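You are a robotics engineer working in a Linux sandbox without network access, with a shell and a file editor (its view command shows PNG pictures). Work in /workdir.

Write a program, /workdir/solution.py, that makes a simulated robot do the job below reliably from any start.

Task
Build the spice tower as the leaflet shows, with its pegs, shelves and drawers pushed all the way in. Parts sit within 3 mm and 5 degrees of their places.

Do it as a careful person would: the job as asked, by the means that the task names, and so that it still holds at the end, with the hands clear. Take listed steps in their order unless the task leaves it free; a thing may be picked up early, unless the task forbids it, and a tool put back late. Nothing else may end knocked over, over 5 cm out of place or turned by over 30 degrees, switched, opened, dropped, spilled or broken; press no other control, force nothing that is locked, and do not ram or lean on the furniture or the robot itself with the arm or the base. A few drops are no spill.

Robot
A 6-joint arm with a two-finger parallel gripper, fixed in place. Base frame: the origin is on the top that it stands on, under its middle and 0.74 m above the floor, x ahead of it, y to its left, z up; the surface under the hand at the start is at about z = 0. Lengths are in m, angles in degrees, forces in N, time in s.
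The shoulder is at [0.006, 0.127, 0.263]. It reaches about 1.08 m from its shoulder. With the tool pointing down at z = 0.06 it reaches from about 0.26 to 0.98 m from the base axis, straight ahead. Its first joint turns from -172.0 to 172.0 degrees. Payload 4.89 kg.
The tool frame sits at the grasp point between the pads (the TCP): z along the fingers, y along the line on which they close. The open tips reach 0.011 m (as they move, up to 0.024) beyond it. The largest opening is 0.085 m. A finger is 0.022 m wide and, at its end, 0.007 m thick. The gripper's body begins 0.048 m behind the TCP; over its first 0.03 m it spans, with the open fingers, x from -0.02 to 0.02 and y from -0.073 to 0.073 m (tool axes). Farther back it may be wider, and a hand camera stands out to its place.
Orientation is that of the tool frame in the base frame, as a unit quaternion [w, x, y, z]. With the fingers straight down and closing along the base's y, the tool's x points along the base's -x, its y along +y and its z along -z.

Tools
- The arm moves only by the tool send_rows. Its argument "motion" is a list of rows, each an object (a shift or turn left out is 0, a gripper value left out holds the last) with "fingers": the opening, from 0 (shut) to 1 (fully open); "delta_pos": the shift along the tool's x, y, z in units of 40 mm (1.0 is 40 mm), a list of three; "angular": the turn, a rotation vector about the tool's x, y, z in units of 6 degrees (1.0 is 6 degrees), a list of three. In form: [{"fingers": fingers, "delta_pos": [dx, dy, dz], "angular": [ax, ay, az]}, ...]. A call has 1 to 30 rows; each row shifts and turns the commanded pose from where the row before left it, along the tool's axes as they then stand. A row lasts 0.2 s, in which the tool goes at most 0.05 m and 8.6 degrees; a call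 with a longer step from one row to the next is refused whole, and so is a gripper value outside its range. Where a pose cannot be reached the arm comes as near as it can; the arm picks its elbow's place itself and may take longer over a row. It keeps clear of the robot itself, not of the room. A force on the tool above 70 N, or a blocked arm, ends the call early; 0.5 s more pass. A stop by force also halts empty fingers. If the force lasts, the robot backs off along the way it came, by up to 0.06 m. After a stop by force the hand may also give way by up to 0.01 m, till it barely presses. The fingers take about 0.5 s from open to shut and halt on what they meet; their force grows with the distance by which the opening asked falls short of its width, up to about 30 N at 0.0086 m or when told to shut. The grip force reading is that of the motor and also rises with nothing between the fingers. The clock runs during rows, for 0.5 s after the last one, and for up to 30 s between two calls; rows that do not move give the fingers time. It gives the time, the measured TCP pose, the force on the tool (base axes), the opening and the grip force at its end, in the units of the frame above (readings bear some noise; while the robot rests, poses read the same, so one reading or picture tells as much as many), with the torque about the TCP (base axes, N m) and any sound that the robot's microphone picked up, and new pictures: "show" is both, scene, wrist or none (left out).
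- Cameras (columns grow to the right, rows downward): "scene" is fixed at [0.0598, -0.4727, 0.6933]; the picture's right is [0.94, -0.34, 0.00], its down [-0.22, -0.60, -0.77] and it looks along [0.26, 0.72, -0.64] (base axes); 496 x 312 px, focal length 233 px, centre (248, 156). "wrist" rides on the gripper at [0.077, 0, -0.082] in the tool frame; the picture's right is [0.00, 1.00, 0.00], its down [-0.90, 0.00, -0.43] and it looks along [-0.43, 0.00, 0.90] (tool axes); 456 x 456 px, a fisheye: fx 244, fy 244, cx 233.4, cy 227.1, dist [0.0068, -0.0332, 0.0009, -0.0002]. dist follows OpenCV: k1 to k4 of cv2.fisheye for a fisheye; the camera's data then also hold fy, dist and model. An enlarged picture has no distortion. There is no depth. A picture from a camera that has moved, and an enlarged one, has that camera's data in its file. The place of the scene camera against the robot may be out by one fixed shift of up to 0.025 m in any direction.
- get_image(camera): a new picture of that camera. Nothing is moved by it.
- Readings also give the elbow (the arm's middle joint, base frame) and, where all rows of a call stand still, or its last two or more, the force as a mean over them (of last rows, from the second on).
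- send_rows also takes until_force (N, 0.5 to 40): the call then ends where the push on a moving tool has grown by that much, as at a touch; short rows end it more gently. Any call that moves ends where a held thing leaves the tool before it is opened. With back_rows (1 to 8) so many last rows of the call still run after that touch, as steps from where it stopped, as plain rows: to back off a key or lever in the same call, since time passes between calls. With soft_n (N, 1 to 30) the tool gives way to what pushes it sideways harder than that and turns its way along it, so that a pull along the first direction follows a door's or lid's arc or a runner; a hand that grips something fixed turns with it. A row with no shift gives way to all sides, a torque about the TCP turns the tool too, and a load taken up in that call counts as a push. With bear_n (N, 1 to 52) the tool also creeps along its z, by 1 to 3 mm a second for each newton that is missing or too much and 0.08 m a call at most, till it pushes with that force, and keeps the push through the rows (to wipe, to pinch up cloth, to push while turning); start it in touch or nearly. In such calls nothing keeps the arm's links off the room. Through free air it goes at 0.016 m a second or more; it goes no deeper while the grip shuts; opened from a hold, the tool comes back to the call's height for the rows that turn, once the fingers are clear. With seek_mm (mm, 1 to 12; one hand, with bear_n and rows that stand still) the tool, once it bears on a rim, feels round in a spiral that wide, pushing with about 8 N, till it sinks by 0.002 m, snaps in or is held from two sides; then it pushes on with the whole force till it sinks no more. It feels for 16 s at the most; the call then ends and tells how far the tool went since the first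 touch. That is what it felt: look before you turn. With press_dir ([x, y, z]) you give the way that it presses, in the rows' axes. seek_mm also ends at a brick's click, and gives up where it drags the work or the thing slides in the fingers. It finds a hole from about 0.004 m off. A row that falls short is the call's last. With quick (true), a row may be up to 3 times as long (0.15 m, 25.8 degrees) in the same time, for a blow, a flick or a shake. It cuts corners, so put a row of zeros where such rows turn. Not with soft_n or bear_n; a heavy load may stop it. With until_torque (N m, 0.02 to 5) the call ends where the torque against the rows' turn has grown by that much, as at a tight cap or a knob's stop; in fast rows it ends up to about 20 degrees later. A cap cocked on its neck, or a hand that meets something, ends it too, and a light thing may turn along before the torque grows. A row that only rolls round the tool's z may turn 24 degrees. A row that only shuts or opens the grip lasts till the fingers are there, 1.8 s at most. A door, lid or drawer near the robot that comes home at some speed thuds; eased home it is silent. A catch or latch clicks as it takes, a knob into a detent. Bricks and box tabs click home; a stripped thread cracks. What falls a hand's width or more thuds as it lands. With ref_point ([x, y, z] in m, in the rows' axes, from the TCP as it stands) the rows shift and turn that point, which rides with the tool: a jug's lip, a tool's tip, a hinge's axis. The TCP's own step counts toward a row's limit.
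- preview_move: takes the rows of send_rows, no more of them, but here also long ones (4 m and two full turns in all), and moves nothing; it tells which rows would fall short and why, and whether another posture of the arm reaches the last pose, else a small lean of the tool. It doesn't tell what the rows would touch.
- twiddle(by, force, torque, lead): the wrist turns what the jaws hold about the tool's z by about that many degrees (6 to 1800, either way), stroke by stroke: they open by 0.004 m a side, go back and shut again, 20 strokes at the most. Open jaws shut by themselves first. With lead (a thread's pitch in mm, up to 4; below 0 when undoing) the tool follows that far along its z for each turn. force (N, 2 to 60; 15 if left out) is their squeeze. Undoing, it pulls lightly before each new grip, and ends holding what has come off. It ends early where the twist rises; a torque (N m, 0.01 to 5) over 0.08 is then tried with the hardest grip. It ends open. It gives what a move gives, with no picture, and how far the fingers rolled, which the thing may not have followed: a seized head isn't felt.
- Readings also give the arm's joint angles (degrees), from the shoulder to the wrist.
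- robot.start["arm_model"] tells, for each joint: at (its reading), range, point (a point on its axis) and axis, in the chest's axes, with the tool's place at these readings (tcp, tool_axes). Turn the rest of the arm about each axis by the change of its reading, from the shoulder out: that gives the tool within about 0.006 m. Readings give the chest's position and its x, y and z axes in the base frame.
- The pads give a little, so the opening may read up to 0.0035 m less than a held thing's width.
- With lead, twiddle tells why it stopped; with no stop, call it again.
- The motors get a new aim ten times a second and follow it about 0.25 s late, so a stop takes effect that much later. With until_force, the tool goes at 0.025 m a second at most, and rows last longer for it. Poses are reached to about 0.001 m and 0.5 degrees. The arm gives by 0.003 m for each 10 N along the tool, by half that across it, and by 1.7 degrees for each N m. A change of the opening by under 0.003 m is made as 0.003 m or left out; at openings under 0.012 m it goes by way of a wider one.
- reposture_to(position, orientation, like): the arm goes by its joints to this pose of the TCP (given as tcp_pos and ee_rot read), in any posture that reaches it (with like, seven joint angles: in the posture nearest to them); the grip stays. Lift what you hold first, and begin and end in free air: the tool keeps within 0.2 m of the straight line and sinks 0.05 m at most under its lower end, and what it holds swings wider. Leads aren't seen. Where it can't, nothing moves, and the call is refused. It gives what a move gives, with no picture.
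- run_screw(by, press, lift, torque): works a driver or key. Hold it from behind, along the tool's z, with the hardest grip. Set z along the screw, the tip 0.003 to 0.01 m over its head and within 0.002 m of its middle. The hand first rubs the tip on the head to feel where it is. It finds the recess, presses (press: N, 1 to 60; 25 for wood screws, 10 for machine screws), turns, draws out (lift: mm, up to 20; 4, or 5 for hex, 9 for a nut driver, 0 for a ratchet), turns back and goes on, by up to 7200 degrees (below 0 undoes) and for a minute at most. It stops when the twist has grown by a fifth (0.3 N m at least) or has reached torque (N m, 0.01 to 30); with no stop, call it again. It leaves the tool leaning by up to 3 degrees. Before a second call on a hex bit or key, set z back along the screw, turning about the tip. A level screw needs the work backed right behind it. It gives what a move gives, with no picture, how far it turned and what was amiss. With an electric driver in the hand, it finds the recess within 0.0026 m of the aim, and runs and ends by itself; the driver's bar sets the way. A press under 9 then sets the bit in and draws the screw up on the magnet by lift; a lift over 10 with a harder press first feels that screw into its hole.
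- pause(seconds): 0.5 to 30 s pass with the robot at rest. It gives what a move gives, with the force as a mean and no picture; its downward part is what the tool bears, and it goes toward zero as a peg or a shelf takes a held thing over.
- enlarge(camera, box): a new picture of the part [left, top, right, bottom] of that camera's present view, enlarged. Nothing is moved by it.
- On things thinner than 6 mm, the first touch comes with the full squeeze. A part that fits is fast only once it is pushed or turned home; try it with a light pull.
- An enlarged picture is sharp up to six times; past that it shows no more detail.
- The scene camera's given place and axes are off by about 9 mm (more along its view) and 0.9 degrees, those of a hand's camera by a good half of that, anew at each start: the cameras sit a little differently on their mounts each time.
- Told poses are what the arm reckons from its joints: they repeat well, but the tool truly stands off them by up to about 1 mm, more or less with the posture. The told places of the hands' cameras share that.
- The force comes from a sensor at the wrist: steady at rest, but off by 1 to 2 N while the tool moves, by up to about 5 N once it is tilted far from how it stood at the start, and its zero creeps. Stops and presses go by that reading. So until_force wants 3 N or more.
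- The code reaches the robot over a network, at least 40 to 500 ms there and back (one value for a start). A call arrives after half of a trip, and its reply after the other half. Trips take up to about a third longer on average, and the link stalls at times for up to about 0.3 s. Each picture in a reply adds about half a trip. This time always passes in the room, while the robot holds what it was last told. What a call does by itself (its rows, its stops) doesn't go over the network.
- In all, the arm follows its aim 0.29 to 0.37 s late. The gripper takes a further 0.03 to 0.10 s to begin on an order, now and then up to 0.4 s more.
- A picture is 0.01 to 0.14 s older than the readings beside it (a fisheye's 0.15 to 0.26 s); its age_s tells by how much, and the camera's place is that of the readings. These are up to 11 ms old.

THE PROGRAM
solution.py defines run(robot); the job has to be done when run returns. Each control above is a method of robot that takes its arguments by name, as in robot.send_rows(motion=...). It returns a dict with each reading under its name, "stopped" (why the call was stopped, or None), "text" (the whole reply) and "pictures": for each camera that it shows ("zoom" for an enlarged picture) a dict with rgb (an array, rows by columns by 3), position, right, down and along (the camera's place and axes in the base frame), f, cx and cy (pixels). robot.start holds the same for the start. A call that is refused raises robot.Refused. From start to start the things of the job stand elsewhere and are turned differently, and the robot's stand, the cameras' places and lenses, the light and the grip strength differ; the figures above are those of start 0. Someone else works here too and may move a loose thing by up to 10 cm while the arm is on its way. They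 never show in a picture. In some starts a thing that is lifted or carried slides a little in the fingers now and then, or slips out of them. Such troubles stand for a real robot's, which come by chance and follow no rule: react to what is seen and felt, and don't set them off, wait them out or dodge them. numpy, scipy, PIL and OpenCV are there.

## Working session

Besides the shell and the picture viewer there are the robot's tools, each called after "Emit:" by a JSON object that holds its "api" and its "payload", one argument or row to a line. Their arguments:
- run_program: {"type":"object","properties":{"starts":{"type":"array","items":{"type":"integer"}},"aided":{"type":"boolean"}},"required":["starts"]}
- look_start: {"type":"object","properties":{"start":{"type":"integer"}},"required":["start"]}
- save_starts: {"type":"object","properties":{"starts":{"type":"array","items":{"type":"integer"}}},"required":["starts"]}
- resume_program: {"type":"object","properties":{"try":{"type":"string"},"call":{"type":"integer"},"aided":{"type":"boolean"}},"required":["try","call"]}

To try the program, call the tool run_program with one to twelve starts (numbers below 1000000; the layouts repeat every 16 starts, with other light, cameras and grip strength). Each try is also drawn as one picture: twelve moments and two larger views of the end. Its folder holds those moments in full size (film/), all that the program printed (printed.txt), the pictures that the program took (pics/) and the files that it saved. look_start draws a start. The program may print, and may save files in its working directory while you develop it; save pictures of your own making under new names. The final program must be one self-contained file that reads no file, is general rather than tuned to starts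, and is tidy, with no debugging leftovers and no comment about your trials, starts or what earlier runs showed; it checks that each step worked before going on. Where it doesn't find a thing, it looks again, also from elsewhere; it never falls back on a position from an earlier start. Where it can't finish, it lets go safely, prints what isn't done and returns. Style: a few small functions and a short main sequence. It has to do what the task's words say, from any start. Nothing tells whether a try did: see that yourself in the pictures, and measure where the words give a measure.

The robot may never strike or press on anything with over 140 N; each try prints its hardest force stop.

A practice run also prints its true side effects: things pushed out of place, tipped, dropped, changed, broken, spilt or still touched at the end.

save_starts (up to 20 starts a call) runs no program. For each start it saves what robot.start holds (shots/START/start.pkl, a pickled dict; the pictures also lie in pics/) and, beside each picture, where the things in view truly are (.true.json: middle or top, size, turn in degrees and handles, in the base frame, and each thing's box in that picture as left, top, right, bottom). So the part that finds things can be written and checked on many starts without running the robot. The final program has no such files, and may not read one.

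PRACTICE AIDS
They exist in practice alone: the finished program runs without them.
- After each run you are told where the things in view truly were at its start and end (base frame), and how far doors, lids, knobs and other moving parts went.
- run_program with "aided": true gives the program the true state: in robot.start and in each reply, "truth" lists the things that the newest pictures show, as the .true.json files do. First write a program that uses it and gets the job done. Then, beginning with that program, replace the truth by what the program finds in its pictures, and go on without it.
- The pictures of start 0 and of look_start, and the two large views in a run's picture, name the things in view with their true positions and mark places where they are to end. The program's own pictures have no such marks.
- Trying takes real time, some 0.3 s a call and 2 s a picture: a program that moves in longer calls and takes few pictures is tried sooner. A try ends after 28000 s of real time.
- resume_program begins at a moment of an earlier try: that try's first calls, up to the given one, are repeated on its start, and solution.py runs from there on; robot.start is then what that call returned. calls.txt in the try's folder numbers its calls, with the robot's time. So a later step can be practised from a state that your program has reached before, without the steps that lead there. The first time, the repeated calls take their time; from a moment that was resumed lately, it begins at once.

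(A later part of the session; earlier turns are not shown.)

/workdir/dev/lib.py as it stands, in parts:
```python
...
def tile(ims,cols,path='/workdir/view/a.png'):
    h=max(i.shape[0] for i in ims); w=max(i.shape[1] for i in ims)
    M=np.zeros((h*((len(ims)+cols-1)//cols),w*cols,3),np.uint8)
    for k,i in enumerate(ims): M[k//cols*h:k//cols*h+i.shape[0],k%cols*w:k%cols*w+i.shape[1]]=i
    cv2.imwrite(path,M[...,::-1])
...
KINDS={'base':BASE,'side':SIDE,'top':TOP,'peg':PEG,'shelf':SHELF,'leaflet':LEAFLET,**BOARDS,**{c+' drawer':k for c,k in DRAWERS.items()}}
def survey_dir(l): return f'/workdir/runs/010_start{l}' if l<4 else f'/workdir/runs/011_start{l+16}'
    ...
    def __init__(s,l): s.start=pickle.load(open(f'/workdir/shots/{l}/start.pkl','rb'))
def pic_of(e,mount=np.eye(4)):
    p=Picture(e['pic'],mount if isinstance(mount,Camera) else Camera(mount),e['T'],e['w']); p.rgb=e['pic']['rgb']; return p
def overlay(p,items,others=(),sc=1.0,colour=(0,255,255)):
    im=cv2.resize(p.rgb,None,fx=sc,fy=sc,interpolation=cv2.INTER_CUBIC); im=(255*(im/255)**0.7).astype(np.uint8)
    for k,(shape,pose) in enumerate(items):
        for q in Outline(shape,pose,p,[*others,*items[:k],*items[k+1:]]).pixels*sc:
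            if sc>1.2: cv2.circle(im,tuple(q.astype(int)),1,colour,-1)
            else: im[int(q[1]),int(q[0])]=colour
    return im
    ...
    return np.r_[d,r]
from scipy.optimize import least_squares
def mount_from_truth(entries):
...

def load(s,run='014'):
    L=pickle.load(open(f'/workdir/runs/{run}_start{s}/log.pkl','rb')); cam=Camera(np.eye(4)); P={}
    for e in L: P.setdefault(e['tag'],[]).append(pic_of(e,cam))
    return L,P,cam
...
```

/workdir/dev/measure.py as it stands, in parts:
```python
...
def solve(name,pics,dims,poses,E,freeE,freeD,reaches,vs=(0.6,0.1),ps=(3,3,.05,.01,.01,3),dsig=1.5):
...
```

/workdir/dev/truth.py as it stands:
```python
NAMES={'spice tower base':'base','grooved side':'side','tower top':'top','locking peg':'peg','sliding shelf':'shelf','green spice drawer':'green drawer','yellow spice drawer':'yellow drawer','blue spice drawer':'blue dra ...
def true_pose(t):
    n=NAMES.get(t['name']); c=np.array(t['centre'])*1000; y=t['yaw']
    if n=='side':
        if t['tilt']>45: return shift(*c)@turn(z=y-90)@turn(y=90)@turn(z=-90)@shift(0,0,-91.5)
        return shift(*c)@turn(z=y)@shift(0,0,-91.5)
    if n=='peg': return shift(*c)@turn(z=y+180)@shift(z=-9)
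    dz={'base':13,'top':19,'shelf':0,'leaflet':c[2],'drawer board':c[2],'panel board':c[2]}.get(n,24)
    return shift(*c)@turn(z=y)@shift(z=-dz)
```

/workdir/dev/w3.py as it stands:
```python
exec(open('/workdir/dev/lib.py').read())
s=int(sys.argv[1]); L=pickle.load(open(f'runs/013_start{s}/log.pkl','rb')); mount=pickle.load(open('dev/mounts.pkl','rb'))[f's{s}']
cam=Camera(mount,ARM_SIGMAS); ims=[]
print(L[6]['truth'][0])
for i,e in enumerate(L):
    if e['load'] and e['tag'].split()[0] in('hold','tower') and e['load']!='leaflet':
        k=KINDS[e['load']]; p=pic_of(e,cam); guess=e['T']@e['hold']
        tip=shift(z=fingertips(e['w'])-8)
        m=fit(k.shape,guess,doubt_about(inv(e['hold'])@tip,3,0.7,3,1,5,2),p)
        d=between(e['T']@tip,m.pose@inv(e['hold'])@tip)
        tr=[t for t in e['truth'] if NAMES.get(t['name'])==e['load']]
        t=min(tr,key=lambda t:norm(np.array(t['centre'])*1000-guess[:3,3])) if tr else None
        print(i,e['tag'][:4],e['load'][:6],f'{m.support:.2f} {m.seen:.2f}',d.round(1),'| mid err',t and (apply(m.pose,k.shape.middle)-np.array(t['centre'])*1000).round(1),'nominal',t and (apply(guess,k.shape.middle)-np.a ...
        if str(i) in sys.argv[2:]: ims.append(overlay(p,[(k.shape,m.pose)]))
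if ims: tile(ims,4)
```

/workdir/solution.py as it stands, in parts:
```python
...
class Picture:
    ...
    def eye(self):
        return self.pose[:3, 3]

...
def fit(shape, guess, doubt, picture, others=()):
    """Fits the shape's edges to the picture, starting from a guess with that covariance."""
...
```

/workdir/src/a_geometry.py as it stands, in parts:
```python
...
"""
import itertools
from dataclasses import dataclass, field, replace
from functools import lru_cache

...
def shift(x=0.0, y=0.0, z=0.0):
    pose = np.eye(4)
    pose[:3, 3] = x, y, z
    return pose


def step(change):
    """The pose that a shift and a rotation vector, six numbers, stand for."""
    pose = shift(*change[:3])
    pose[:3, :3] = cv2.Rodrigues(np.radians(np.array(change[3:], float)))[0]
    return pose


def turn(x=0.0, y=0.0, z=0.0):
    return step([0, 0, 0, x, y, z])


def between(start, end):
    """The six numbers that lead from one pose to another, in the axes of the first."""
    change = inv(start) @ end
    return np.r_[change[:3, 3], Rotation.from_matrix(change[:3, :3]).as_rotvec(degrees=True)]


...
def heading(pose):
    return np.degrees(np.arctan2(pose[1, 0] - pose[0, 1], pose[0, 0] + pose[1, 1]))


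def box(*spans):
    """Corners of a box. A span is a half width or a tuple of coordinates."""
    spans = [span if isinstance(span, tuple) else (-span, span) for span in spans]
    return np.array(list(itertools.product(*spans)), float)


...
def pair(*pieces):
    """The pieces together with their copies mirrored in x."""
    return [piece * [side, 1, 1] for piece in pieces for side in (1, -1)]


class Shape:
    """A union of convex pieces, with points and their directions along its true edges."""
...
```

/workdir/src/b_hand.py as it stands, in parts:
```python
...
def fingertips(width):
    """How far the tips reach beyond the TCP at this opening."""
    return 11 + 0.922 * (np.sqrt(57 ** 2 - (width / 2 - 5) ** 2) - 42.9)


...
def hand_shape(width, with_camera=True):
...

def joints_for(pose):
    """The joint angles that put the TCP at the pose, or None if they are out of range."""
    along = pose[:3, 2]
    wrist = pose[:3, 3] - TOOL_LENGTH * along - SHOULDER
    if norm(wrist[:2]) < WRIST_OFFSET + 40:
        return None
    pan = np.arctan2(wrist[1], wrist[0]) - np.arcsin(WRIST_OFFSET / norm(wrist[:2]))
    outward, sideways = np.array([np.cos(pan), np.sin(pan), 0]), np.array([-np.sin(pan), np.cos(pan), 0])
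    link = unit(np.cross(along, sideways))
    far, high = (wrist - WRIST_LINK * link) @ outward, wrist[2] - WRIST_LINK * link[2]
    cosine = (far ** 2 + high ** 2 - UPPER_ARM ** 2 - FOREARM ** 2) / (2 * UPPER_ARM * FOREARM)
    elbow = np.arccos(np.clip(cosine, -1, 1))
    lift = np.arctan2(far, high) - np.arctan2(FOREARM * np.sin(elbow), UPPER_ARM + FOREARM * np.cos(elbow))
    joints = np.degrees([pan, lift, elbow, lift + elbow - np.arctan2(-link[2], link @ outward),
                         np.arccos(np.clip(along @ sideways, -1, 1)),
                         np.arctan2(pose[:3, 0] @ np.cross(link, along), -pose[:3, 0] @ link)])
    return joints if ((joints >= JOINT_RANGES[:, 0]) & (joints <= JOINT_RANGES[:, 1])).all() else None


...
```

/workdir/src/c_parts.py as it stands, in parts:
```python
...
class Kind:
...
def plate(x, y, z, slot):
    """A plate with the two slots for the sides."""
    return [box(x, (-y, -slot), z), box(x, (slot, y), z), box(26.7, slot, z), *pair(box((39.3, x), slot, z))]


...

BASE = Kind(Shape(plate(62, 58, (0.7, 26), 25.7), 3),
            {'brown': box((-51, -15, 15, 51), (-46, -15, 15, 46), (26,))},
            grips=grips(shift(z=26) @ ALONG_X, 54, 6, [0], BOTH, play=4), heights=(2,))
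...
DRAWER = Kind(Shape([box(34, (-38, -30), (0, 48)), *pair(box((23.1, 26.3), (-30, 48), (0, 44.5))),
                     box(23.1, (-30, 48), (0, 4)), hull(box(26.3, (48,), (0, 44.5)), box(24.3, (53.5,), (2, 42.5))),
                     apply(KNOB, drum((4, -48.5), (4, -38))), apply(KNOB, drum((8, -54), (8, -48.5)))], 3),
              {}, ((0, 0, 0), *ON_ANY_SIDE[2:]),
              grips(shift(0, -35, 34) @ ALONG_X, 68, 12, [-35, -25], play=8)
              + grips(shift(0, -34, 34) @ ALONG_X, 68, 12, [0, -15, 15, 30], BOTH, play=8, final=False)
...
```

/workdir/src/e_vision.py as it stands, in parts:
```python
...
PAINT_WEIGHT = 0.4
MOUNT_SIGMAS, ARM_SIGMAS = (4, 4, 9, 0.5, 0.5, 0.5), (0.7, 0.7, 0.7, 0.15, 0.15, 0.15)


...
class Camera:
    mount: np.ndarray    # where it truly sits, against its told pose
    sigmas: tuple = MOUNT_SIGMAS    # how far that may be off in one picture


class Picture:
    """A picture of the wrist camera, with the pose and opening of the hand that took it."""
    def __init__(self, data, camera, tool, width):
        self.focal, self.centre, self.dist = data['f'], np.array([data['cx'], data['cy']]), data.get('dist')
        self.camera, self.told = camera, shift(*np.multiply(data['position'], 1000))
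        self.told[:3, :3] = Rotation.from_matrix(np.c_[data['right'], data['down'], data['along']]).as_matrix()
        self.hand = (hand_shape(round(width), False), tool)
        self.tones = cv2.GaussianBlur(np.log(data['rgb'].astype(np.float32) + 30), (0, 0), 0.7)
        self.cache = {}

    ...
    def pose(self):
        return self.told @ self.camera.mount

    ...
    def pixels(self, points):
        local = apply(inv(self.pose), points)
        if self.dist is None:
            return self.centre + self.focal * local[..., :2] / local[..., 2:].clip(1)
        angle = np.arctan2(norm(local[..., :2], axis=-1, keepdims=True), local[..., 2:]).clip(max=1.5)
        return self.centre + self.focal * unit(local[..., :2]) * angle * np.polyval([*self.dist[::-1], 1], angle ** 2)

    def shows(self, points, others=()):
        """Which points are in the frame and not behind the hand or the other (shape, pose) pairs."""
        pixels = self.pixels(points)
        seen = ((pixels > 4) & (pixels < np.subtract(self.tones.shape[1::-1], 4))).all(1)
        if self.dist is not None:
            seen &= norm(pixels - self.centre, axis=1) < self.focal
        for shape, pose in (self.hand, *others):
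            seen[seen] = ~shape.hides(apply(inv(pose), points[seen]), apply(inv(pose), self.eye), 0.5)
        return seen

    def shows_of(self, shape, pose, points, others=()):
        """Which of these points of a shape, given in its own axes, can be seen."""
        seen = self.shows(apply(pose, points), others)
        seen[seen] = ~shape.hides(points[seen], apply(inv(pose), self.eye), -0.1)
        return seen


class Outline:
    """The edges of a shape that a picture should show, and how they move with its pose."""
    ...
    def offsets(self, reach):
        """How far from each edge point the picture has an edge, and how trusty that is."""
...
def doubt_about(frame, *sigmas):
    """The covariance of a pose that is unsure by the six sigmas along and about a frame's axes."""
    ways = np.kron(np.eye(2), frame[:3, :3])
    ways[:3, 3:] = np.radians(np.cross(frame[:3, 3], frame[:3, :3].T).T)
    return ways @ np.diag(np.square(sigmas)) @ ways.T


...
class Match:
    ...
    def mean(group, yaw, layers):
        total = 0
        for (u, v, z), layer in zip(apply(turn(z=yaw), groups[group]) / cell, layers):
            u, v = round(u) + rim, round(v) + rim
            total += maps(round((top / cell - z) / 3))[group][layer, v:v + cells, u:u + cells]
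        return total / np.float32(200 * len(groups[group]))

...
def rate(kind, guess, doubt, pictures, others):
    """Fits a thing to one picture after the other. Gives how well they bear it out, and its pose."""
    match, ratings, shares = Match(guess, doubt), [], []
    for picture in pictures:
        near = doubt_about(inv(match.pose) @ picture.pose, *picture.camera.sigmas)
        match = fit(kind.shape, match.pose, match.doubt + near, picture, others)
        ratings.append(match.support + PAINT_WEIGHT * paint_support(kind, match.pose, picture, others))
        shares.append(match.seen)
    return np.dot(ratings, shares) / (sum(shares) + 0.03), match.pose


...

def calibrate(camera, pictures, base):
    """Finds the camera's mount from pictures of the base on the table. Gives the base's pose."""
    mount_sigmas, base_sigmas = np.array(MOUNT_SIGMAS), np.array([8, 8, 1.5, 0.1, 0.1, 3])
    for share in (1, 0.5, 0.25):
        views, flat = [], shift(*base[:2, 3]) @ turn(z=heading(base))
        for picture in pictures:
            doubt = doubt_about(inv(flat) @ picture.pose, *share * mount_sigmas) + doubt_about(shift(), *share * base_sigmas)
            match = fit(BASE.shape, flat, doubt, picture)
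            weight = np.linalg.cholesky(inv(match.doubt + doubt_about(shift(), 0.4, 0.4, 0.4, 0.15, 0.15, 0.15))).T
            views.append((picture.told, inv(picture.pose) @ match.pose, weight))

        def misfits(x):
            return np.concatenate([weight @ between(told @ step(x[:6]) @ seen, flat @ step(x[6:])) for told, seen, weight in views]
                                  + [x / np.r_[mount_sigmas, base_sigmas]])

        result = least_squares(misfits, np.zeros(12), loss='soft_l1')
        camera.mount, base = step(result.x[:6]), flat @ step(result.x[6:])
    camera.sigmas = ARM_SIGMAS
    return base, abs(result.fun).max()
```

View /workdir/view/a.png

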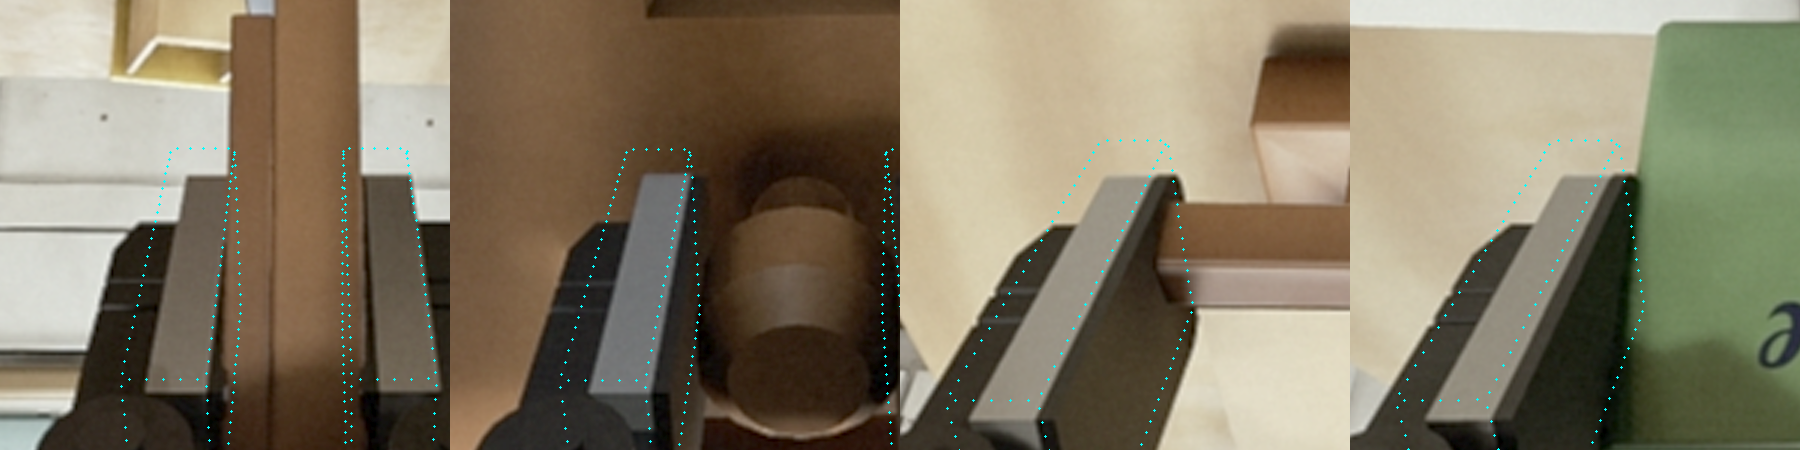

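```bash
cd /workdir
cat > dev/bundle.py <<'E'
"joint estimate of camera mounts and model dimensions; exec after lib"
def params_of(shape,sym):
    out=[]
    for ax in range(3):
        v=shape.points[:,ax][abs(shape.ways[:,ax])<1e-6].round(2); v=abs(v) if ax in sym else v
        u,c=np.unique(v,return_counts=True); out+=[(ax,float(x)) for x,n in zip(u,c) if n>=3 and (x!=0 or ax not in sym)]
    return out
def jac(points,ways,rates,params,sym):
    J=np.zeros((len(points),len(params)))
    for k,(ax,v) in enumerate(params):
        c=points[:,ax]; m=(abs((abs(c) if ax in sym else c)-v)<.02)&(abs(ways[:,ax])<1e-6)
        J[:,k]=m*rates[:,ax]*(np.sign(c) if ax in sym else 1)
    return J
def bundle(obs,cams,PAR,rounds=2,sd=1.0):
    """obs: dict(p,cam(key),name,shape,pose,sig(6x6 doubt),others,params(list or None),sym)"""
    names=list(PAR); off={}; n=6*len(cams)
    for k in names: off[k]=n; n+=len(PAR[k])
    keys=list(cams)
    for it in range(rounds):
        H=np.zeros((n,n)); g=np.zeros(n); used={}
        for o in obs:
            p,sh=o['p'],o['shape']; rough=o.get('rough',1) if it==0 else .3
            m=fit(sh,o['pose'],o['sig']+doubt_about(inv(o['pose'])@p.pose,*np.multiply([2,2,4,.4,.4,.4],rough)),p,o['others'])
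            if m.support<o.get('min',.25) or m.seen<.1: continue
            ol=Outline(sh,m.pose,p,o['others']); seen=p.shows_of(sh,m.pose,sh.points,o['others']); d,tr=ol.offsets(3)
            w=tr*ol.weights/(1+d**2)/(1+ol.scale)**2; P=o.get('params') or PAR[o['name']]
            J=np.c_[np.zeros((len(d),6)),jac(sh.points[seen],sh.ways[seen],ol.across,P,o['sym']),ol.across]
            h=J.T*w@J; b=J.T@(w*d); S=inv(p.pose)@m.pose
            f=lambda x:between(o['pose'],p.pose@step(x[:6])@S@step(x[6:])); r0=f(np.zeros(12)); A=np.array([(f(e/100)-r0)*100 for e in np.eye(12)]).T
            W=inv(o['sig']); A=np.c_[A[:,:6],np.zeros((6,len(P))),A[:,6:]]
            if it: 
                C=o['sig']+m.doubt+doubt_about(shift(),1,1,1,.3,.3,.3); z=r0@inv(C)@r0
                if z>20: continue
            h+=A.T@W@A; b-=A.T@W@r0
            K=h[:-6,-6:]@inv(h[-6:,-6:]); h,b=h[:-6,:-6]-K@h[-6:,:-6],b[:-6]-K@b[-6:]
            idx=np.r_[6*keys.index(o['cam'])+np.arange(6),off[o['name']]+np.arange(len(P))]; H[np.ix_(idx,idx)]+=h; g[idx]+=b; used[o['name']]=used.get(o['name'],0)+1
        for i,k in enumerate(keys):
            W=1/np.array([4,4,9,.5,.5,.5])**2; H[6*i:6*i+6,6*i:6*i+6]+=np.diag(W); g[6*i:6*i+6]-=W*between(shift(),cams[k].mount)
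        i=np.arange(6*len(cams),n); H[i,i]+=1/sd**2
        x=np.linalg.solve(H,g); s=np.sqrt(np.diag(inv(H)))
        for i,k in enumerate(keys): cams[k].mount=cams[k].mount@step(x[6*i:6*i+6])
    print(used)
    for k in names: print(k,' '.join(f"{'xyz'[ax]}{v:g}:{x[off[k]+j]:+.2f}({s[off[k]+j]:.1f})" for j,(ax,v) in enumerate(PAR[k]) if s[off[k]+j]<.7*sd))
    print('mean mount',np.mean([between(shift(),c.mount) for c in cams.values()],0),'sd',np.std([between(shift(),c.mount) for c in cams.values()],0))
E
cat > dev/w5.py <<'E'
exec(open('/workdir/dev/lib.py').read()); exec(open('/workdir/dev/bundle.py').read())
NOHAND=Shape([box(1,1,(-300,-299))],5)
def pads(w,a=1.3,b=6.5):
    tip=fingertips(w); return Shape([q[:,[1,0,2]] for q in pair(box((w/2+a,w/2+b),11,(tip-37.5,tip)))],1.5),[(0,11),(1,round(w/2+a,2)),(1,round(w/2+b,2)),(2,round(tip,2)),(2,round(tip-37.5,2))]
obs=[]; cams={}; M=pickle.load(open('dev/mounts.pkl','rb'))
sets=[(s,f'runs/014_start{s}',pickle.load(open(f'runs/014_start{s}/mount.pkl','rb'))) for s in (32,33,37,39,41,43,44,46)]+[(s,f'runs/013_start{s}',M[f's{s}']) for s in (4,14)]+[(100+l,survey_dir(l),M[l]) for l in range(16)]
for s,d,mount in sets:
    L=pickle.load(open(d+'/log.pkl','rb')); cam=cams[s]=Camera(mount,ARM_SIGMAS); ws=[]
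    for e in L:
        b=[true_pose(t) for t in e['truth'] if NAMES.get(t['name'])=='base']
        if b and e['tag'].startswith(('base','confirm base')) and 'dist' not in e['pic']:
            obs.append(dict(p=pic_of(e,cam),cam=s,name='base',shape=BASE.shape,pose=b[0],sig=doubt_about(shift(),.7,.7,.6,.12,.12,.4),others=[],sym=(0,1)))
        if 'dist' in e['pic'] and not e.get('load') and ws.count(round(e['w']/10))<2:
            ws.append(round(e['w']/10)); p=pic_of(e,cam); p.hand=(NOHAND,e['T']); sh,P=pads(e['w'])
            obs.append(dict(p=p,cam=s,name='pad',shape=sh,params=P,pose=e['T'],sig=doubt_about(shift(),.1,.1,.1,.05,.05,.05),others=[],sym=(0,1),min=.15))
bundle(obs,cams,{'base':params_of(BASE.shape,(0,1)),'pad':pads(0)[1]},3)
pickle.dump({k:c.mount for k,c in cams.items()},open('dev/mounts2.pkl','wb'))
ims=[]
for o in [o for o in obs if o['name']=='pad'][::6][:8]: ims.append(overlay(o['p'],[(o['shape'],o['pose'])],sc=3)[720:1170,330:1080])
tile(ims,2)
E
time python3 dev/w5.py
```

```text
bash:  4010 Killed                     python3 dev/w5.py

real	1m57.251s
user	0m24.417s
sys	0m30.624s
```

View /workdir/view/a.png

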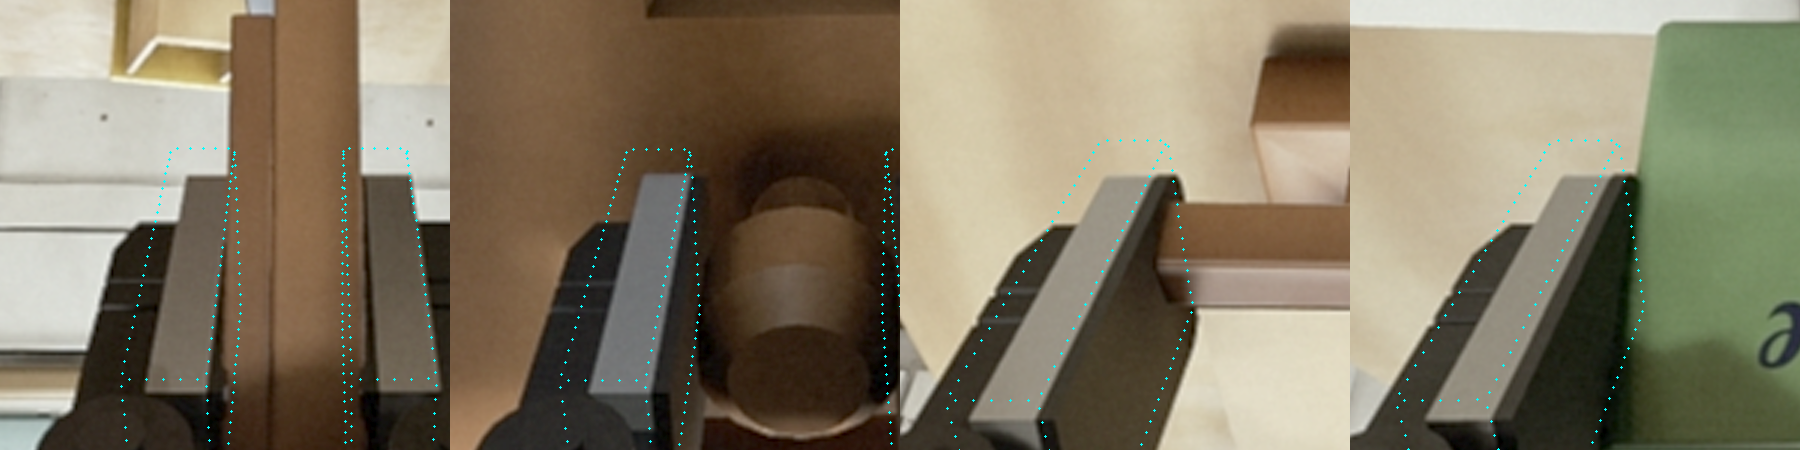

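```bash
cd /workdir && sed -i "s/            if m.support<o.get('min',.25) or m.seen<.1: continue/            p.cache={}\n            if m.support<o.get('min',.25) or m.seen<.1: continue/" dev/bundle.py && time python3 dev/w5.py
```

```text
{'pad': 67, 'base': 98}
base x26.7:+0.24(0.1) x39.3:-0.26(0.1) x62:-0.11(0.1) y25.7:-0.23(0.1) y58:-0.18(0.1) z0.7:-0.53(0.3) z26:-0.79(0.3)
pad x11:+0.56(0.1) y1.3:-0.03(0.1) y6.5:+0.06(0.1) z23.8:+0.88(0.5) z-13.7:-0.00(0.5)
mean mount [-1.16  0.43 -2.34 -0.1  -0.03  0.01] sd [2.86 3.51 7.22 0.32 0.38 0.36]
real	1m15.555s
user	1m12.072s
sys	0m4.698s
```

View /workdir/view/a.png

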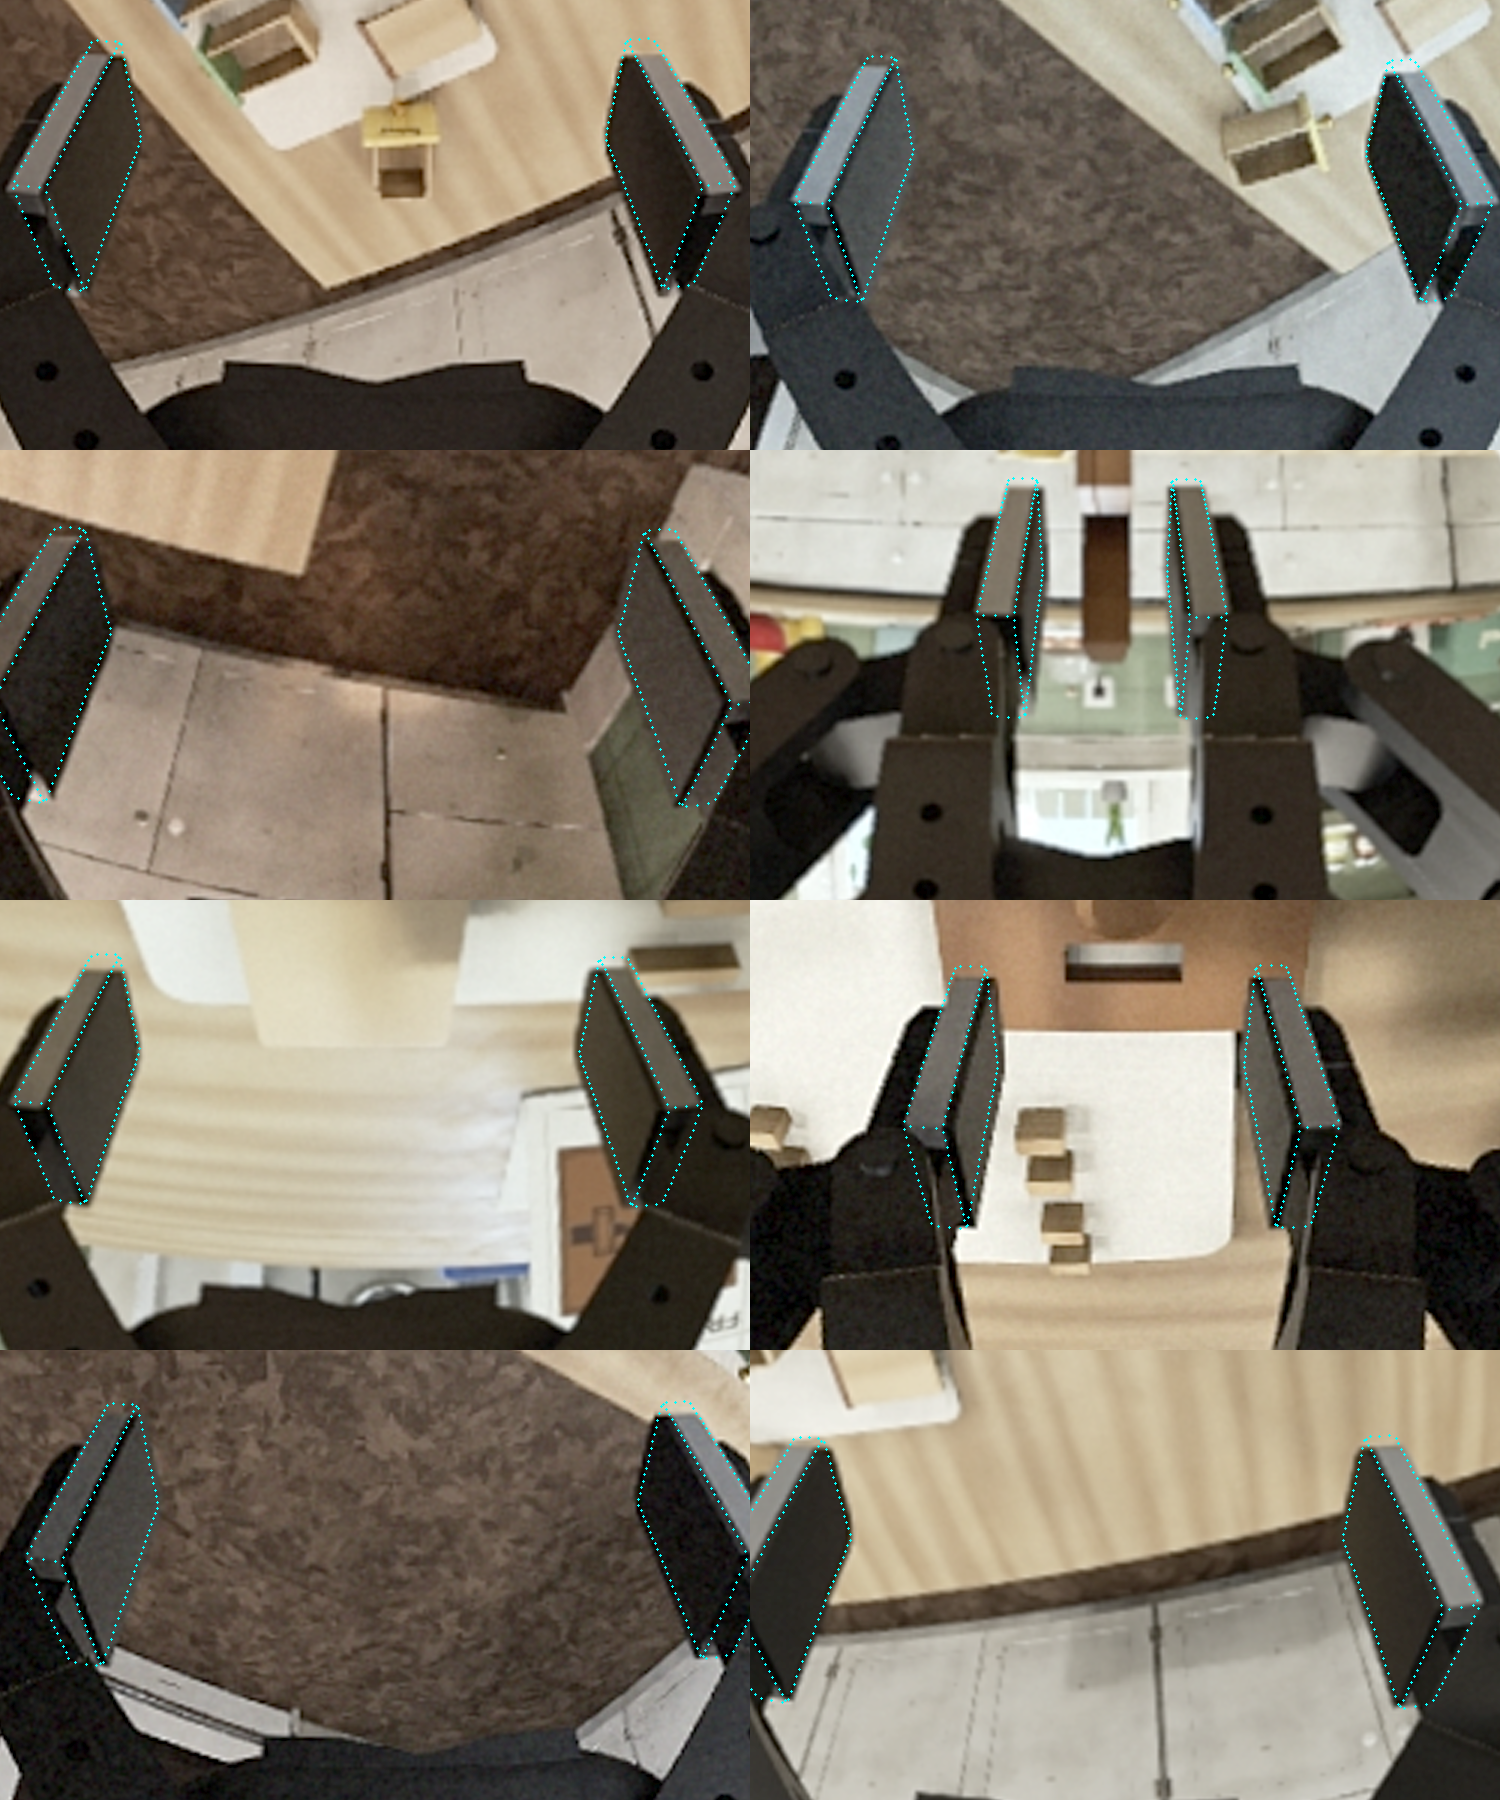

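```bash
cd /workdir && python3 - <<'E'
s=open('dev/w5.py').read()
s=s.replace("(tip-37.5,tip)))],1.5)","(tip-37.5,tip-2.5)))],1.5)").replace("round(tip,2)","round(tip-2.5,2)")
s=s.replace("name='pad',","name='pad%d'%round(e['w']/21),").replace("'pad':pads(0)[1]}","**{'pad%d'%k:pads(0)[1] for k in range(1,5)}}").replace("o['name']=='pad'","o['name'][:3]=='pad'").replace("[::6][:8]","[::12][:4]")
open('dev/w5.py','w').write(s)
E
python3 dev/w5.py
```

```text
{'pad4': 52, 'base': 98, 'pad3': 3, 'pad1': 8, 'pad2': 4}
base x26.7:+0.20(0.1) x39.3:-0.32(0.1) x62:-0.20(0.1) y25.7:-0.27(0.1) y58:-0.26(0.1) z0.7:-0.58(0.3) z26:-0.82(0.3)
pad1 x11:+0.19(0.3) y1.3:+0.01(0.1) y6.5:+0.12(0.1) z21.3:-0.10(0.6) z-13.7:+0.22(0.4)
pad2 x11:+0.21(0.3) y1.3:+0.03(0.1) y6.5:+0.04(0.2) z21.3:-0.03(0.7) z-13.7:+0.31(0.4)
pad3 x11:+0.36(0.3) y1.3:-0.13(0.2) y6.5:-0.06(0.2) z-13.7:+0.41(0.4)
pad4 x11:+0.56(0.1) y1.3:-0.17(0.1) y6.5:-0.08(0.1) z21.3:-0.24(0.4) z-13.7:+0.16(0.4)
mean mount [-1.2   0.51 -1.97 -0.07 -0.02  0.01] sd [2.89 3.48 7.27 0.32 0.37 0.36]
```

```bash
cd /workdir && python3 - <<'E'
s=open('src/e_vision.py').read()
s=s.replace("""MOUNT_SIGMAS, ARM_SIGMAS = (4, 4, 9, 0.5, 0.5, 0.5), (0.7, 0.7, 0.7, 0.15, 0.15, 0.15)
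""","""MOUNT_SIGMAS = np.array([4, 4, 9, 0.5, 0.5, 0.5])       # how far the camera may sit off, in its own axes
SWIVEL_SIGMAS = np.array([0.4, 0.3, 0.4, 0.5, 0.5, 0.5])  # what is left of that about the TCP once the pads are seen
ARM_SIGMAS = np.array([0.7, 0.7, 0.7, 0.12, 0.12, 0.12])
""")
s=s.replace("""    mount: np.ndarray    # where it truly sits, against its told pose
    sigmas: tuple = MOUNT_SIGMAS    # how far that may be off in one picture
""","""    error: np.ndarray     # what takes it from its told pose to its true one, in the tool frame
    sigmas: np.ndarray    # how far it may still be off in one picture
""")
s=s.replace("""        self.camera, self.told = camera, shift(*np.multiply(data['position'], 1000))
        self.told[:3, :3] = Rotation.from_matrix(np.c_[data['right'], data['down'], data['along']]).as_matrix()
        self.hand = (hand_shape(round(width), False), tool)
""","""        told = shift(*np.multiply(data['position'], 1000))
        told[:3, :3] = Rotation.from_matrix(np.c_[data['right'], data['down'], data['along']]).as_matrix()
        self.camera, self.tool, self.lens, self.width = camera, tool, inv(tool) @ told, width
        self.hand = [(hand_shape(round(width), False), tool)]
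""")
s=s.replace("return self.told @ self.camera.mount","return self.tool @ self.camera.error @ self.lens")
s=s.replace("for shape, pose in (self.hand, *others):","for shape, pose in (*self.hand, *others):")
s=s.replace("near = doubt_about(inv(match.pose) @ picture.pose, *picture.camera.sigmas)","near = doubt_about(inv(match.pose) @ picture.tool, *picture.camera.sigmas)")
i=s.index("def calibrate(")
s=s[:i]+'''def calibrate_on_pads(camera, pictures):
    """Finds where the camera sits from the finger pads in its pictures."""
    for picture, share in zip(map(copy, pictures), (1, 0.4, 0.2)):
        picture.hand = []
        match = fit(pad_shape(picture.width), picture.tool, doubt_about(picture.lens, *share * MOUNT_SIGMAS), picture)
        camera.error = inv(match.pose) @ picture.tool @ camera.error


def calibrate_on_base(camera, pictures, base):
    """Finds how the camera is turned from pictures of the base. Gives the base's pose and the worst misfit."""
    start, base_sigmas = camera.error, np.array([6, 6, 1, 0.1, 0.1, 3])
    for share in (1, 0.5, 0.25):
        views, flat = [], shift(*base[:2, 3]) @ turn(z=heading(base))
        for picture in pictures:
            doubt = doubt_about(inv(flat) @ picture.tool, *ARM_SIGMAS + share * SWIVEL_SIGMAS) + np.diag((share * base_sigmas) ** 2)
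            match = fit(BASE.shape, flat, doubt, picture)
            weight = np.linalg.cholesky(inv(match.doubt + doubt_about(inv(flat) @ picture.tool, *0.6 * ARM_SIGMAS))).T
            views.append((picture.tool, inv(picture.tool @ camera.error) @ match.pose, weight))

        def misfits(x):
            return np.concatenate([weight @ between(tool @ step(x[:6]) @ start @ seen, flat @ step(x[6:]))
                                   for tool, seen, weight in views] + [x / np.r_[SWIVEL_SIGMAS, base_sigmas]])

        result = least_squares(misfits, np.zeros(12), loss='soft_l1')
        camera.error, base = step(result.x[:6]) @ start, flat @ step(result.x[6:])
    camera.sigmas = ARM_SIGMAS
    return base, abs(result.fun).max()
'''
open('src/e_vision.py','w').write(s)
s=open('src/a_geometry.py').read()
s=s.replace("import itertools\n","import itertools\nfrom copy import copy\n")
open('src/a_geometry.py','w').write(s)
s=open('src/b_hand.py').read()
s=s.replace('''def joints_for(pose):''','''def pad_shape(width):
    """The bright metal plates behind the rubber of the pads."""
    tip = fingertips(width)
    return Shape([piece[:, [1, 0, 2]] for piece in pair(box((width / 2 + 1.2, width / 2 + 6.5), 11.4, (tip - 37.3, tip - 2.7)))], 1.5)


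def joints_for(pose):''')
open('src/b_hand.py','w').write(s)
s=open('src/c_parts.py').read()
s=s.replace("BASE = Kind(Shape(plate(62, 58, (0.7, 26), 25.7), 3),","BASE = Kind(Shape(plate(61.8, 57.8, (0.4, 25.5), 25.5), 3),").replace("box(26.7, slot, z), *pair(box((39.3, x), slot, z))","box(26.9, slot, z), *pair(box((39.1, x), slot, z))")
open('src/c_parts.py','w').write(s)
s=open('dev/lib.py').read()
s=s.replace("""def pic_of(e,mount=np.eye(4)):
    p=Picture(e['pic'],mount if isinstance(mount,Camera) else Camera(mount),e['T'],e['w'])""","""def pic_of(e,cam):
    p=Picture(e['pic'],cam,e['T'],e['w'])""").replace("cam=Camera(np.eye(4)); P={}","cam=Camera(np.eye(4),SWIVEL_SIGMAS); P={}")
i,j=s.index("from scipy.optimize import least_squares"),s.index("def load(s,run")
s=s[:i]+s[j:]
open('dev/lib.py','w').write(s)
E
cat > dev/w6.py <<'E'
exec(open('/workdir/dev/lib.py').read())
M=pickle.load(open('dev/mounts2.pkl','rb')); E={}
for s in (32,33,37,39,41,43,44,46):
    L,P,cam=load(s); lens=P['sweep'][0].lens; ref=lens@M[s]@inv(lens)
    calibrate_on_pads(cam,P['sweep']); a=between(ref,cam.error)
    b=[true_pose(t) for e in L for t in e['truth'] if NAMES.get(t['name'])=='base'][0]
    base,mis=calibrate_on_base(cam,P['base'],b@step([3,-3,0,0,0,2])); print(s,a,between(ref,cam.error),between(b,base),round(mis,1))
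for s in (4,14):
    p=pic_of(pickle.load(open(f'runs/013_start{s}/log.pkl','rb'))[0],cam); E[s]=p.lens@M[s]@inv(p.lens)
for s in M:
    if s not in E: 
        d=survey_dir(s-100) if s>=100 else f'runs/014_start{s}'
        p=pic_of(pickle.load(open(d+'/log.pkl','rb'))[0],cam); E[s]=p.lens@M[s]@inv(p.lens)
pickle.dump(E,open('dev/errors.pkl','wb'))
E
python3 dev/w6.py; sed -i "s/mount=pickle.load(open('dev\/mounts.pkl','rb'))\[f's{s}'\]/mount=pickle.load(open('dev\/errors.pkl','rb'))[s]/; s/^print(L\[6\].*//" dev/w3.py; python3 dev/w3.py 4 | grep hold | cut -c1-110
```

```text
32 [-0.08 -0.54 -0.52 -0.36  0.17 -0.09] [-0.49 -0.49 -0.35 -0.3  -0.01 -0.19] [-0.87  0.09  0.27  0.02  0.04  0.31] 1.1
33 [-0.14 -0.57  0.12  0.22  0.04 -0.07] [-0.16 -0.42  0.03 -0.09 -0.04 -0.18] [ 0.9   0.19 -0.49  0.   -0.02  0.24] 1.1
37 [-0.29 -0.14 -0.02  0.6   0.18  0.23] [-0.01 -0.08 -0.18  0.11  0.01  0.25] [-0.47 -1.25 -0.48  0.01  0.   -0.38] 1.0
39 [ 0.08  0.12 -0.44 -0.38  0.06  0.44] [ 0.2   0.17 -0.48  0.16 -0.12  0.45] [-0.64  0.31  0.11  0.01  0.02 -0.59] 1.1
41 [-0.34 -0.24 -0.05  0.08 -0.54 -0.43] [ 0.44 -0.26 -0.23 -0.04 -0.29 -0.34] [-0.99 -0.96 -0.26  0.01  0.01  0.66] 1.9
43 [0.63 0.2  0.21 0.21 0.56 0.43] [ 0.77  0.27  0.09  0.   -0.1   0.36] [-0.91  0.94 -0.74  0.   -0.01 -0.5 ] 1.3
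44 [-0.59  0.34  0.14  0.05 -0.09  0.16] [-0.55  0.36  0.12  0.01  0.07  0.14] [-0.2  -0.52 -0.04  0.01 -0.01 -0.3 ] 0.5
46 [-0.01  0.29 -0.3   0.23 -0.2  -0.28] [ 0.38  0.31 -0.46  0.11  0.   -0.28] [-0.63  0.38 -0.34 -0.   -0.01  0.35] 1.1
2 hold base 0.40 0.31 [-0.7  0.4  0.  -0.5 -0.5 -0.8] | mid err [0.6 0.4 0.8] nominal [-0.2 -0.2  0.8] tilt 0 
6 hold side 0.57 0.15 [ 0.4  0.3  0.5  0.4  0.6 -0.1] | mid err [ 0.2 -0.4 -0.4] nominal [ 0.6 -0.4  0.4] tilt
8 hold side 0.56 0.15 [ 0.2  0.1  0.4  0.2  0.8 -0.3] | mid err [ 0.2 -0.4 -0.2] nominal [ 0.6 -0.2  0.5] tilt
14 hold side 0.48 0.18 [ 1.3 -0.2 -0.8 -0.2  0.4 -0.8] | mid err [  7.5 -65.2  55.8] nominal [  5.9 -65.9  56.
16 hold side 0.48 0.18 [ 1.1 -0.2 -0.8 -0.2  0.4 -0.9] | mid err [ 1.   0.8 -0.2] nominal [-0.5  0.1  0.5] til
22 hold top 0.38 0.45 [-0.6  0.7 -0.6 -0.3 -0.7 -1.2] | mid err [0.6 0.7 1.2] nominal [-0.2  1.2  0.6] tilt 0 
24 hold top 0.39 0.45 [-0.8  0.4 -0.6 -0.1 -0.8 -1.2] | mid err [ 0.8 -0.   1. ] nominal [0.3 0.8 0.4] tilt 0 
30 hold peg 0.30 0.35 [-0.4  0.7  0.8  0.   1.6 -0.6] | mid err [ 0.7 -0.6 -0.5] nominal [-0.2 -0.3  0.7] tilt
32 hold peg 0.33 0.35 [-0.6  0.6  0.6  0.   1.7 -0.6] | mid err [ 1.2 -0.1 -0.3] nominal [0.4 0.4 0.9] tilt 0 
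38 hold peg 0.36 0.35 [-2.  -0.4 -0.  -0.1  2.9 -0.2] | mid err [-0.2  1.3 -0.4] nominal [-0.4 -0.6  0.5] tilt
40 hold peg 0.36 0.35 [-1.8 -0.3 -0.  -0.   2.2 -0.5] | mid err [0.  1.8 0.6] nominal [-0.   0.1  1.3] tilt 0 
46 hold shelf 0.42 0.34 [-0.5  0.4  0.5 -0.1 -1.9 -0.3] | mid err [0.2 1.  0.4] nominal [-0.4  0.4 -0.6] tilt 
48 hold shelf 0.49 0.31 [-0.2  0.1  0.4  0.  -1.7  0.1] | mid err [-0.3  1.2  0.9] nominal [-0.6  1.2 -0. ] ti
56 hold shelf 0.45 0.32 [-0.3 -0.2  0.9  0.2 -1.   0.5] | mid err [-0.2  1.   0.9] nominal [-0.8  1.5  0.9] ti
58 hold shelf 0.46 0.32 [-0.6 -0.   0.9  0.  -1.2  0.5] | mid err [-0.1  0.9  0.2] nominal [-1.   1.2  0.1] ti
65 hold green  0.39 0.22 [-2.8 -0.5  0.6  0.2 -3.   0.4] | mid err [-1.5  3.1  0.8] nominal [-0.6  0.1 -0.4] t
71 hold green  0.37 0.26 [-3.1  0.6  2.5 -0.  -0.8 -0.2] | mid err [3.8 1.2 0.2] nominal [-0.2  0.2 -0. ] tilt
73 hold green  0.38 0.24 [-2.7  0.2  2.9 -0.  -0.9 -0.1] | mid err [3.3 0.9 0.2] nominal [-0.7  0.4  0.6] tilt
80 hold yellow 0.38 0.29 [-0.7 -0.4  2.   0.3 -7.1 -0.7] | mid err [-2.   2.7  1.2] nominal [-1.9  2.5 -1.2] t
86 hold yellow 0.41 0.26 [-2.1  0.3  2.7 -0.3 -0.8 -1. ] | mid err [3.2 1.  0.2] nominal [-0.1 -0.2  0.8] tilt
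88 hold yellow 0.39 0.26 [-2.2  0.3  2.3 -0.4 -0.9 -1. ] | mid err [3.1 0.7 0.2] nominal [-0.  -0.4  0.3] tilt
96 hold blue d 0.37 0.18 [-3.7  0.4  0.  -0.3  0.1 -0.4] | mid err [3.  0.7 0.2] nominal [-0.3 -0.3 -1.3] tilt
98 hold blue d 0.36 0.18 [-3.9  0.4  0.  -0.2 -0.6 -0.5] | mid err [3.4 1.1 0.8] nominal [-0.1  0.1 -1.2] tilt
```

```bash
cd /workdir && python3 - <<'E'
s=open('dev/bundle.py').read()
s=s.replace("doubt_about(inv(o['pose'])@p.pose,*np.multiply([2,2,4,.4,.4,.4],rough))","doubt_about(inv(o['pose'])@p.tool,*np.multiply([2,2,2,.4,.4,.4],rough))")
s=s.replace("p.pose@step(x[:6])@S@step(x[6:])","p.tool@step(x[:6])@inv(p.tool)@p.pose@S@step(x[6:])")
s=s.replace("W=1/np.array([4,4,9,.5,.5,.5])**2; H[6*i:6*i+6,6*i:6*i+6]+=np.diag(W); g[6*i:6*i+6]-=W*between(shift(),cams[k].mount)","W=1/np.array([.3,.3,.3,.1,.1,.2])**2; H[6*i:6*i+6,6*i:6*i+6]+=np.diag(W); g[6*i:6*i+6]-=W*between(cams[k].start,cams[k].error)")
s=s.replace("cams[k].mount=cams[k].mount@step(x[6*i:6*i+6])","cams[k].error=step(x[6*i:6*i+6])@cams[k].error")
s=s.replace("    keys=list(cams)\n","    keys=list(cams)\n    for c in cams.values(): c.start=c.error\n")
s=s[:s.index("    print('mean mount'")]
open('dev/bundle.py','w').write(s)
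E
cat > dev/w7.py <<'E'
exec(open('/workdir/dev/lib.py').read()); exec(open('/workdir/dev/bundle.py').read())
obs=[]; cams={}; E=pickle.load(open('dev/errors.pkl','rb'))
SYM={'side':(1,),'top':(0,1),'peg':(1,),'shelf':(0,2),'drawer':(0,),'base':(0,1)}
for s,d in [(s,f'runs/013_start{s}') for s in (4,14)]+[(100+l,survey_dir(l)) for l in range(16)]:
    L=pickle.load(open(d+'/log.pkl','rb')); cam=cams[s]=Camera(E[s],ARM_SIGMAS)
    for e in L:
        tag=e['tag'].split()
        if 'dist' in e['pic'] or len(tag)<2 or tag[-1] not in SYM: continue
        T=[(NAMES[t['name']],t) for t in e['truth'] if NAMES.get(t['name'],'x').split()[-1] in SYM]; p=pic_of(e,cam)
        c=[(n,t) for n,t in T if n.split()[-1]==tag[-1] and t['tilt'] in(0,90) and not (n=='peg' and (t['tilt'] or t['centre'][2]<.016))]
        if not c: continue
        n,t=min(c,key=lambda x:norm(p.pixels(np.array([x[1]['centre']])*1000)[0]-228)); sh=KINDS[n].shape; pose=true_pose(t)
        if n=='side' and t['tilt']==90: pose=max((pose,pose@turn(z=180)),key=lambda q:fit(sh,q,doubt_about(shift(),1,1,1,.3,.3,.3),p).support)
        obs.append(dict(p=p,cam=s,name=tag[-1],shape=sh,pose=pose,sig=doubt_about(shift(*sh.middle),.7,.7,.7,.4,.4,.4),others=[(KINDS[m].shape,true_pose(u)) for m,u in T if u is not t],sym=SYM[tag[-1]])); p.cache={}
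bundle(obs,cams,{n:params_of((DRAWER if n=='drawer' else KINDS[n]).shape,SYM[n]) for n in SYM},2)
E
time python3 dev/w7.py
```

```text
{'base': 22, 'side': 12, 'top': 4, 'peg': 11, 'shelf': 4, 'drawer': 22}
side x-6:-0.25(0.2) x2:-0.34(0.2) x6:-0.19(0.2) y43:-0.32(0.6) z49:+0.04(0.6) z58:+0.05(0.6) z107:+0.18(0.5) z116:+0.16(0.6) z164:+0.45(0.4) z195:+0.57(0.6)
top x26.9:-0.11(0.2) x39.1:+0.37(0.3) x58:-0.04(0.2) y5.5:+0.11(0.5) y9.53:+0.23(0.5) y11:-0.01(0.5) y16.6:-0.02(0.2) y52:-0.14(0.2) z0:+0.06(0.6) z9:+0.30(0.5) z24:-0.35(0.7) z34:-0.00(0.5) z38:-0.01(0.5)
peg x-19:+0.38(0.4) x-4:+0.13(0.4) x19:-0.79(0.6) y5:+0.14(0.2) y6.6:+0.07(0.1) z0:+0.22(0.6) z17.5:-0.20(0.5)
shelf x30.7:-0.19(0.2) x34:-0.27(0.3) y-46:+0.18(0.4) y41:+1.41(0.7) z2:+0.21(0.6) z4:-0.23(0.2)
drawer x2:+0.08(0.2) x3.46:+0.18(0.2) x4:-0.02(0.2) x6.93:+0.04(0.2) x8:-0.15(0.2) x23.1:-0.22(0.1) x24.3:-0.28(0.4) x26.3:-0.21(0.1) x34:-0.38(0.1) y-54:+1.39(0.3) y-48.5:+1.24(0.3) y-38:+1.64(0.2) y-30:+1.31(0.2) y48:+0.61(0.2) y53.5:+0.35(0.3) z0:+0.33(0.4) z4:+0.57(0.3) z20:+0.08(0.7) z42.5:-0.32(0.4) z44.5:-0.12(0.2) z48:-0.57(0.2)
base x26.9:+0.14(0.1) x39.1:-0.29(0.1) x61.8:-0.08(0.1) y25.5:-0.26(0.1) y57.8:-0.12(0.1) z0.4:+1.36(0.6) z25.5:+0.07(0.4)
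real	0m30.038s
user	0m30.201s
sys	0m1.387s
```

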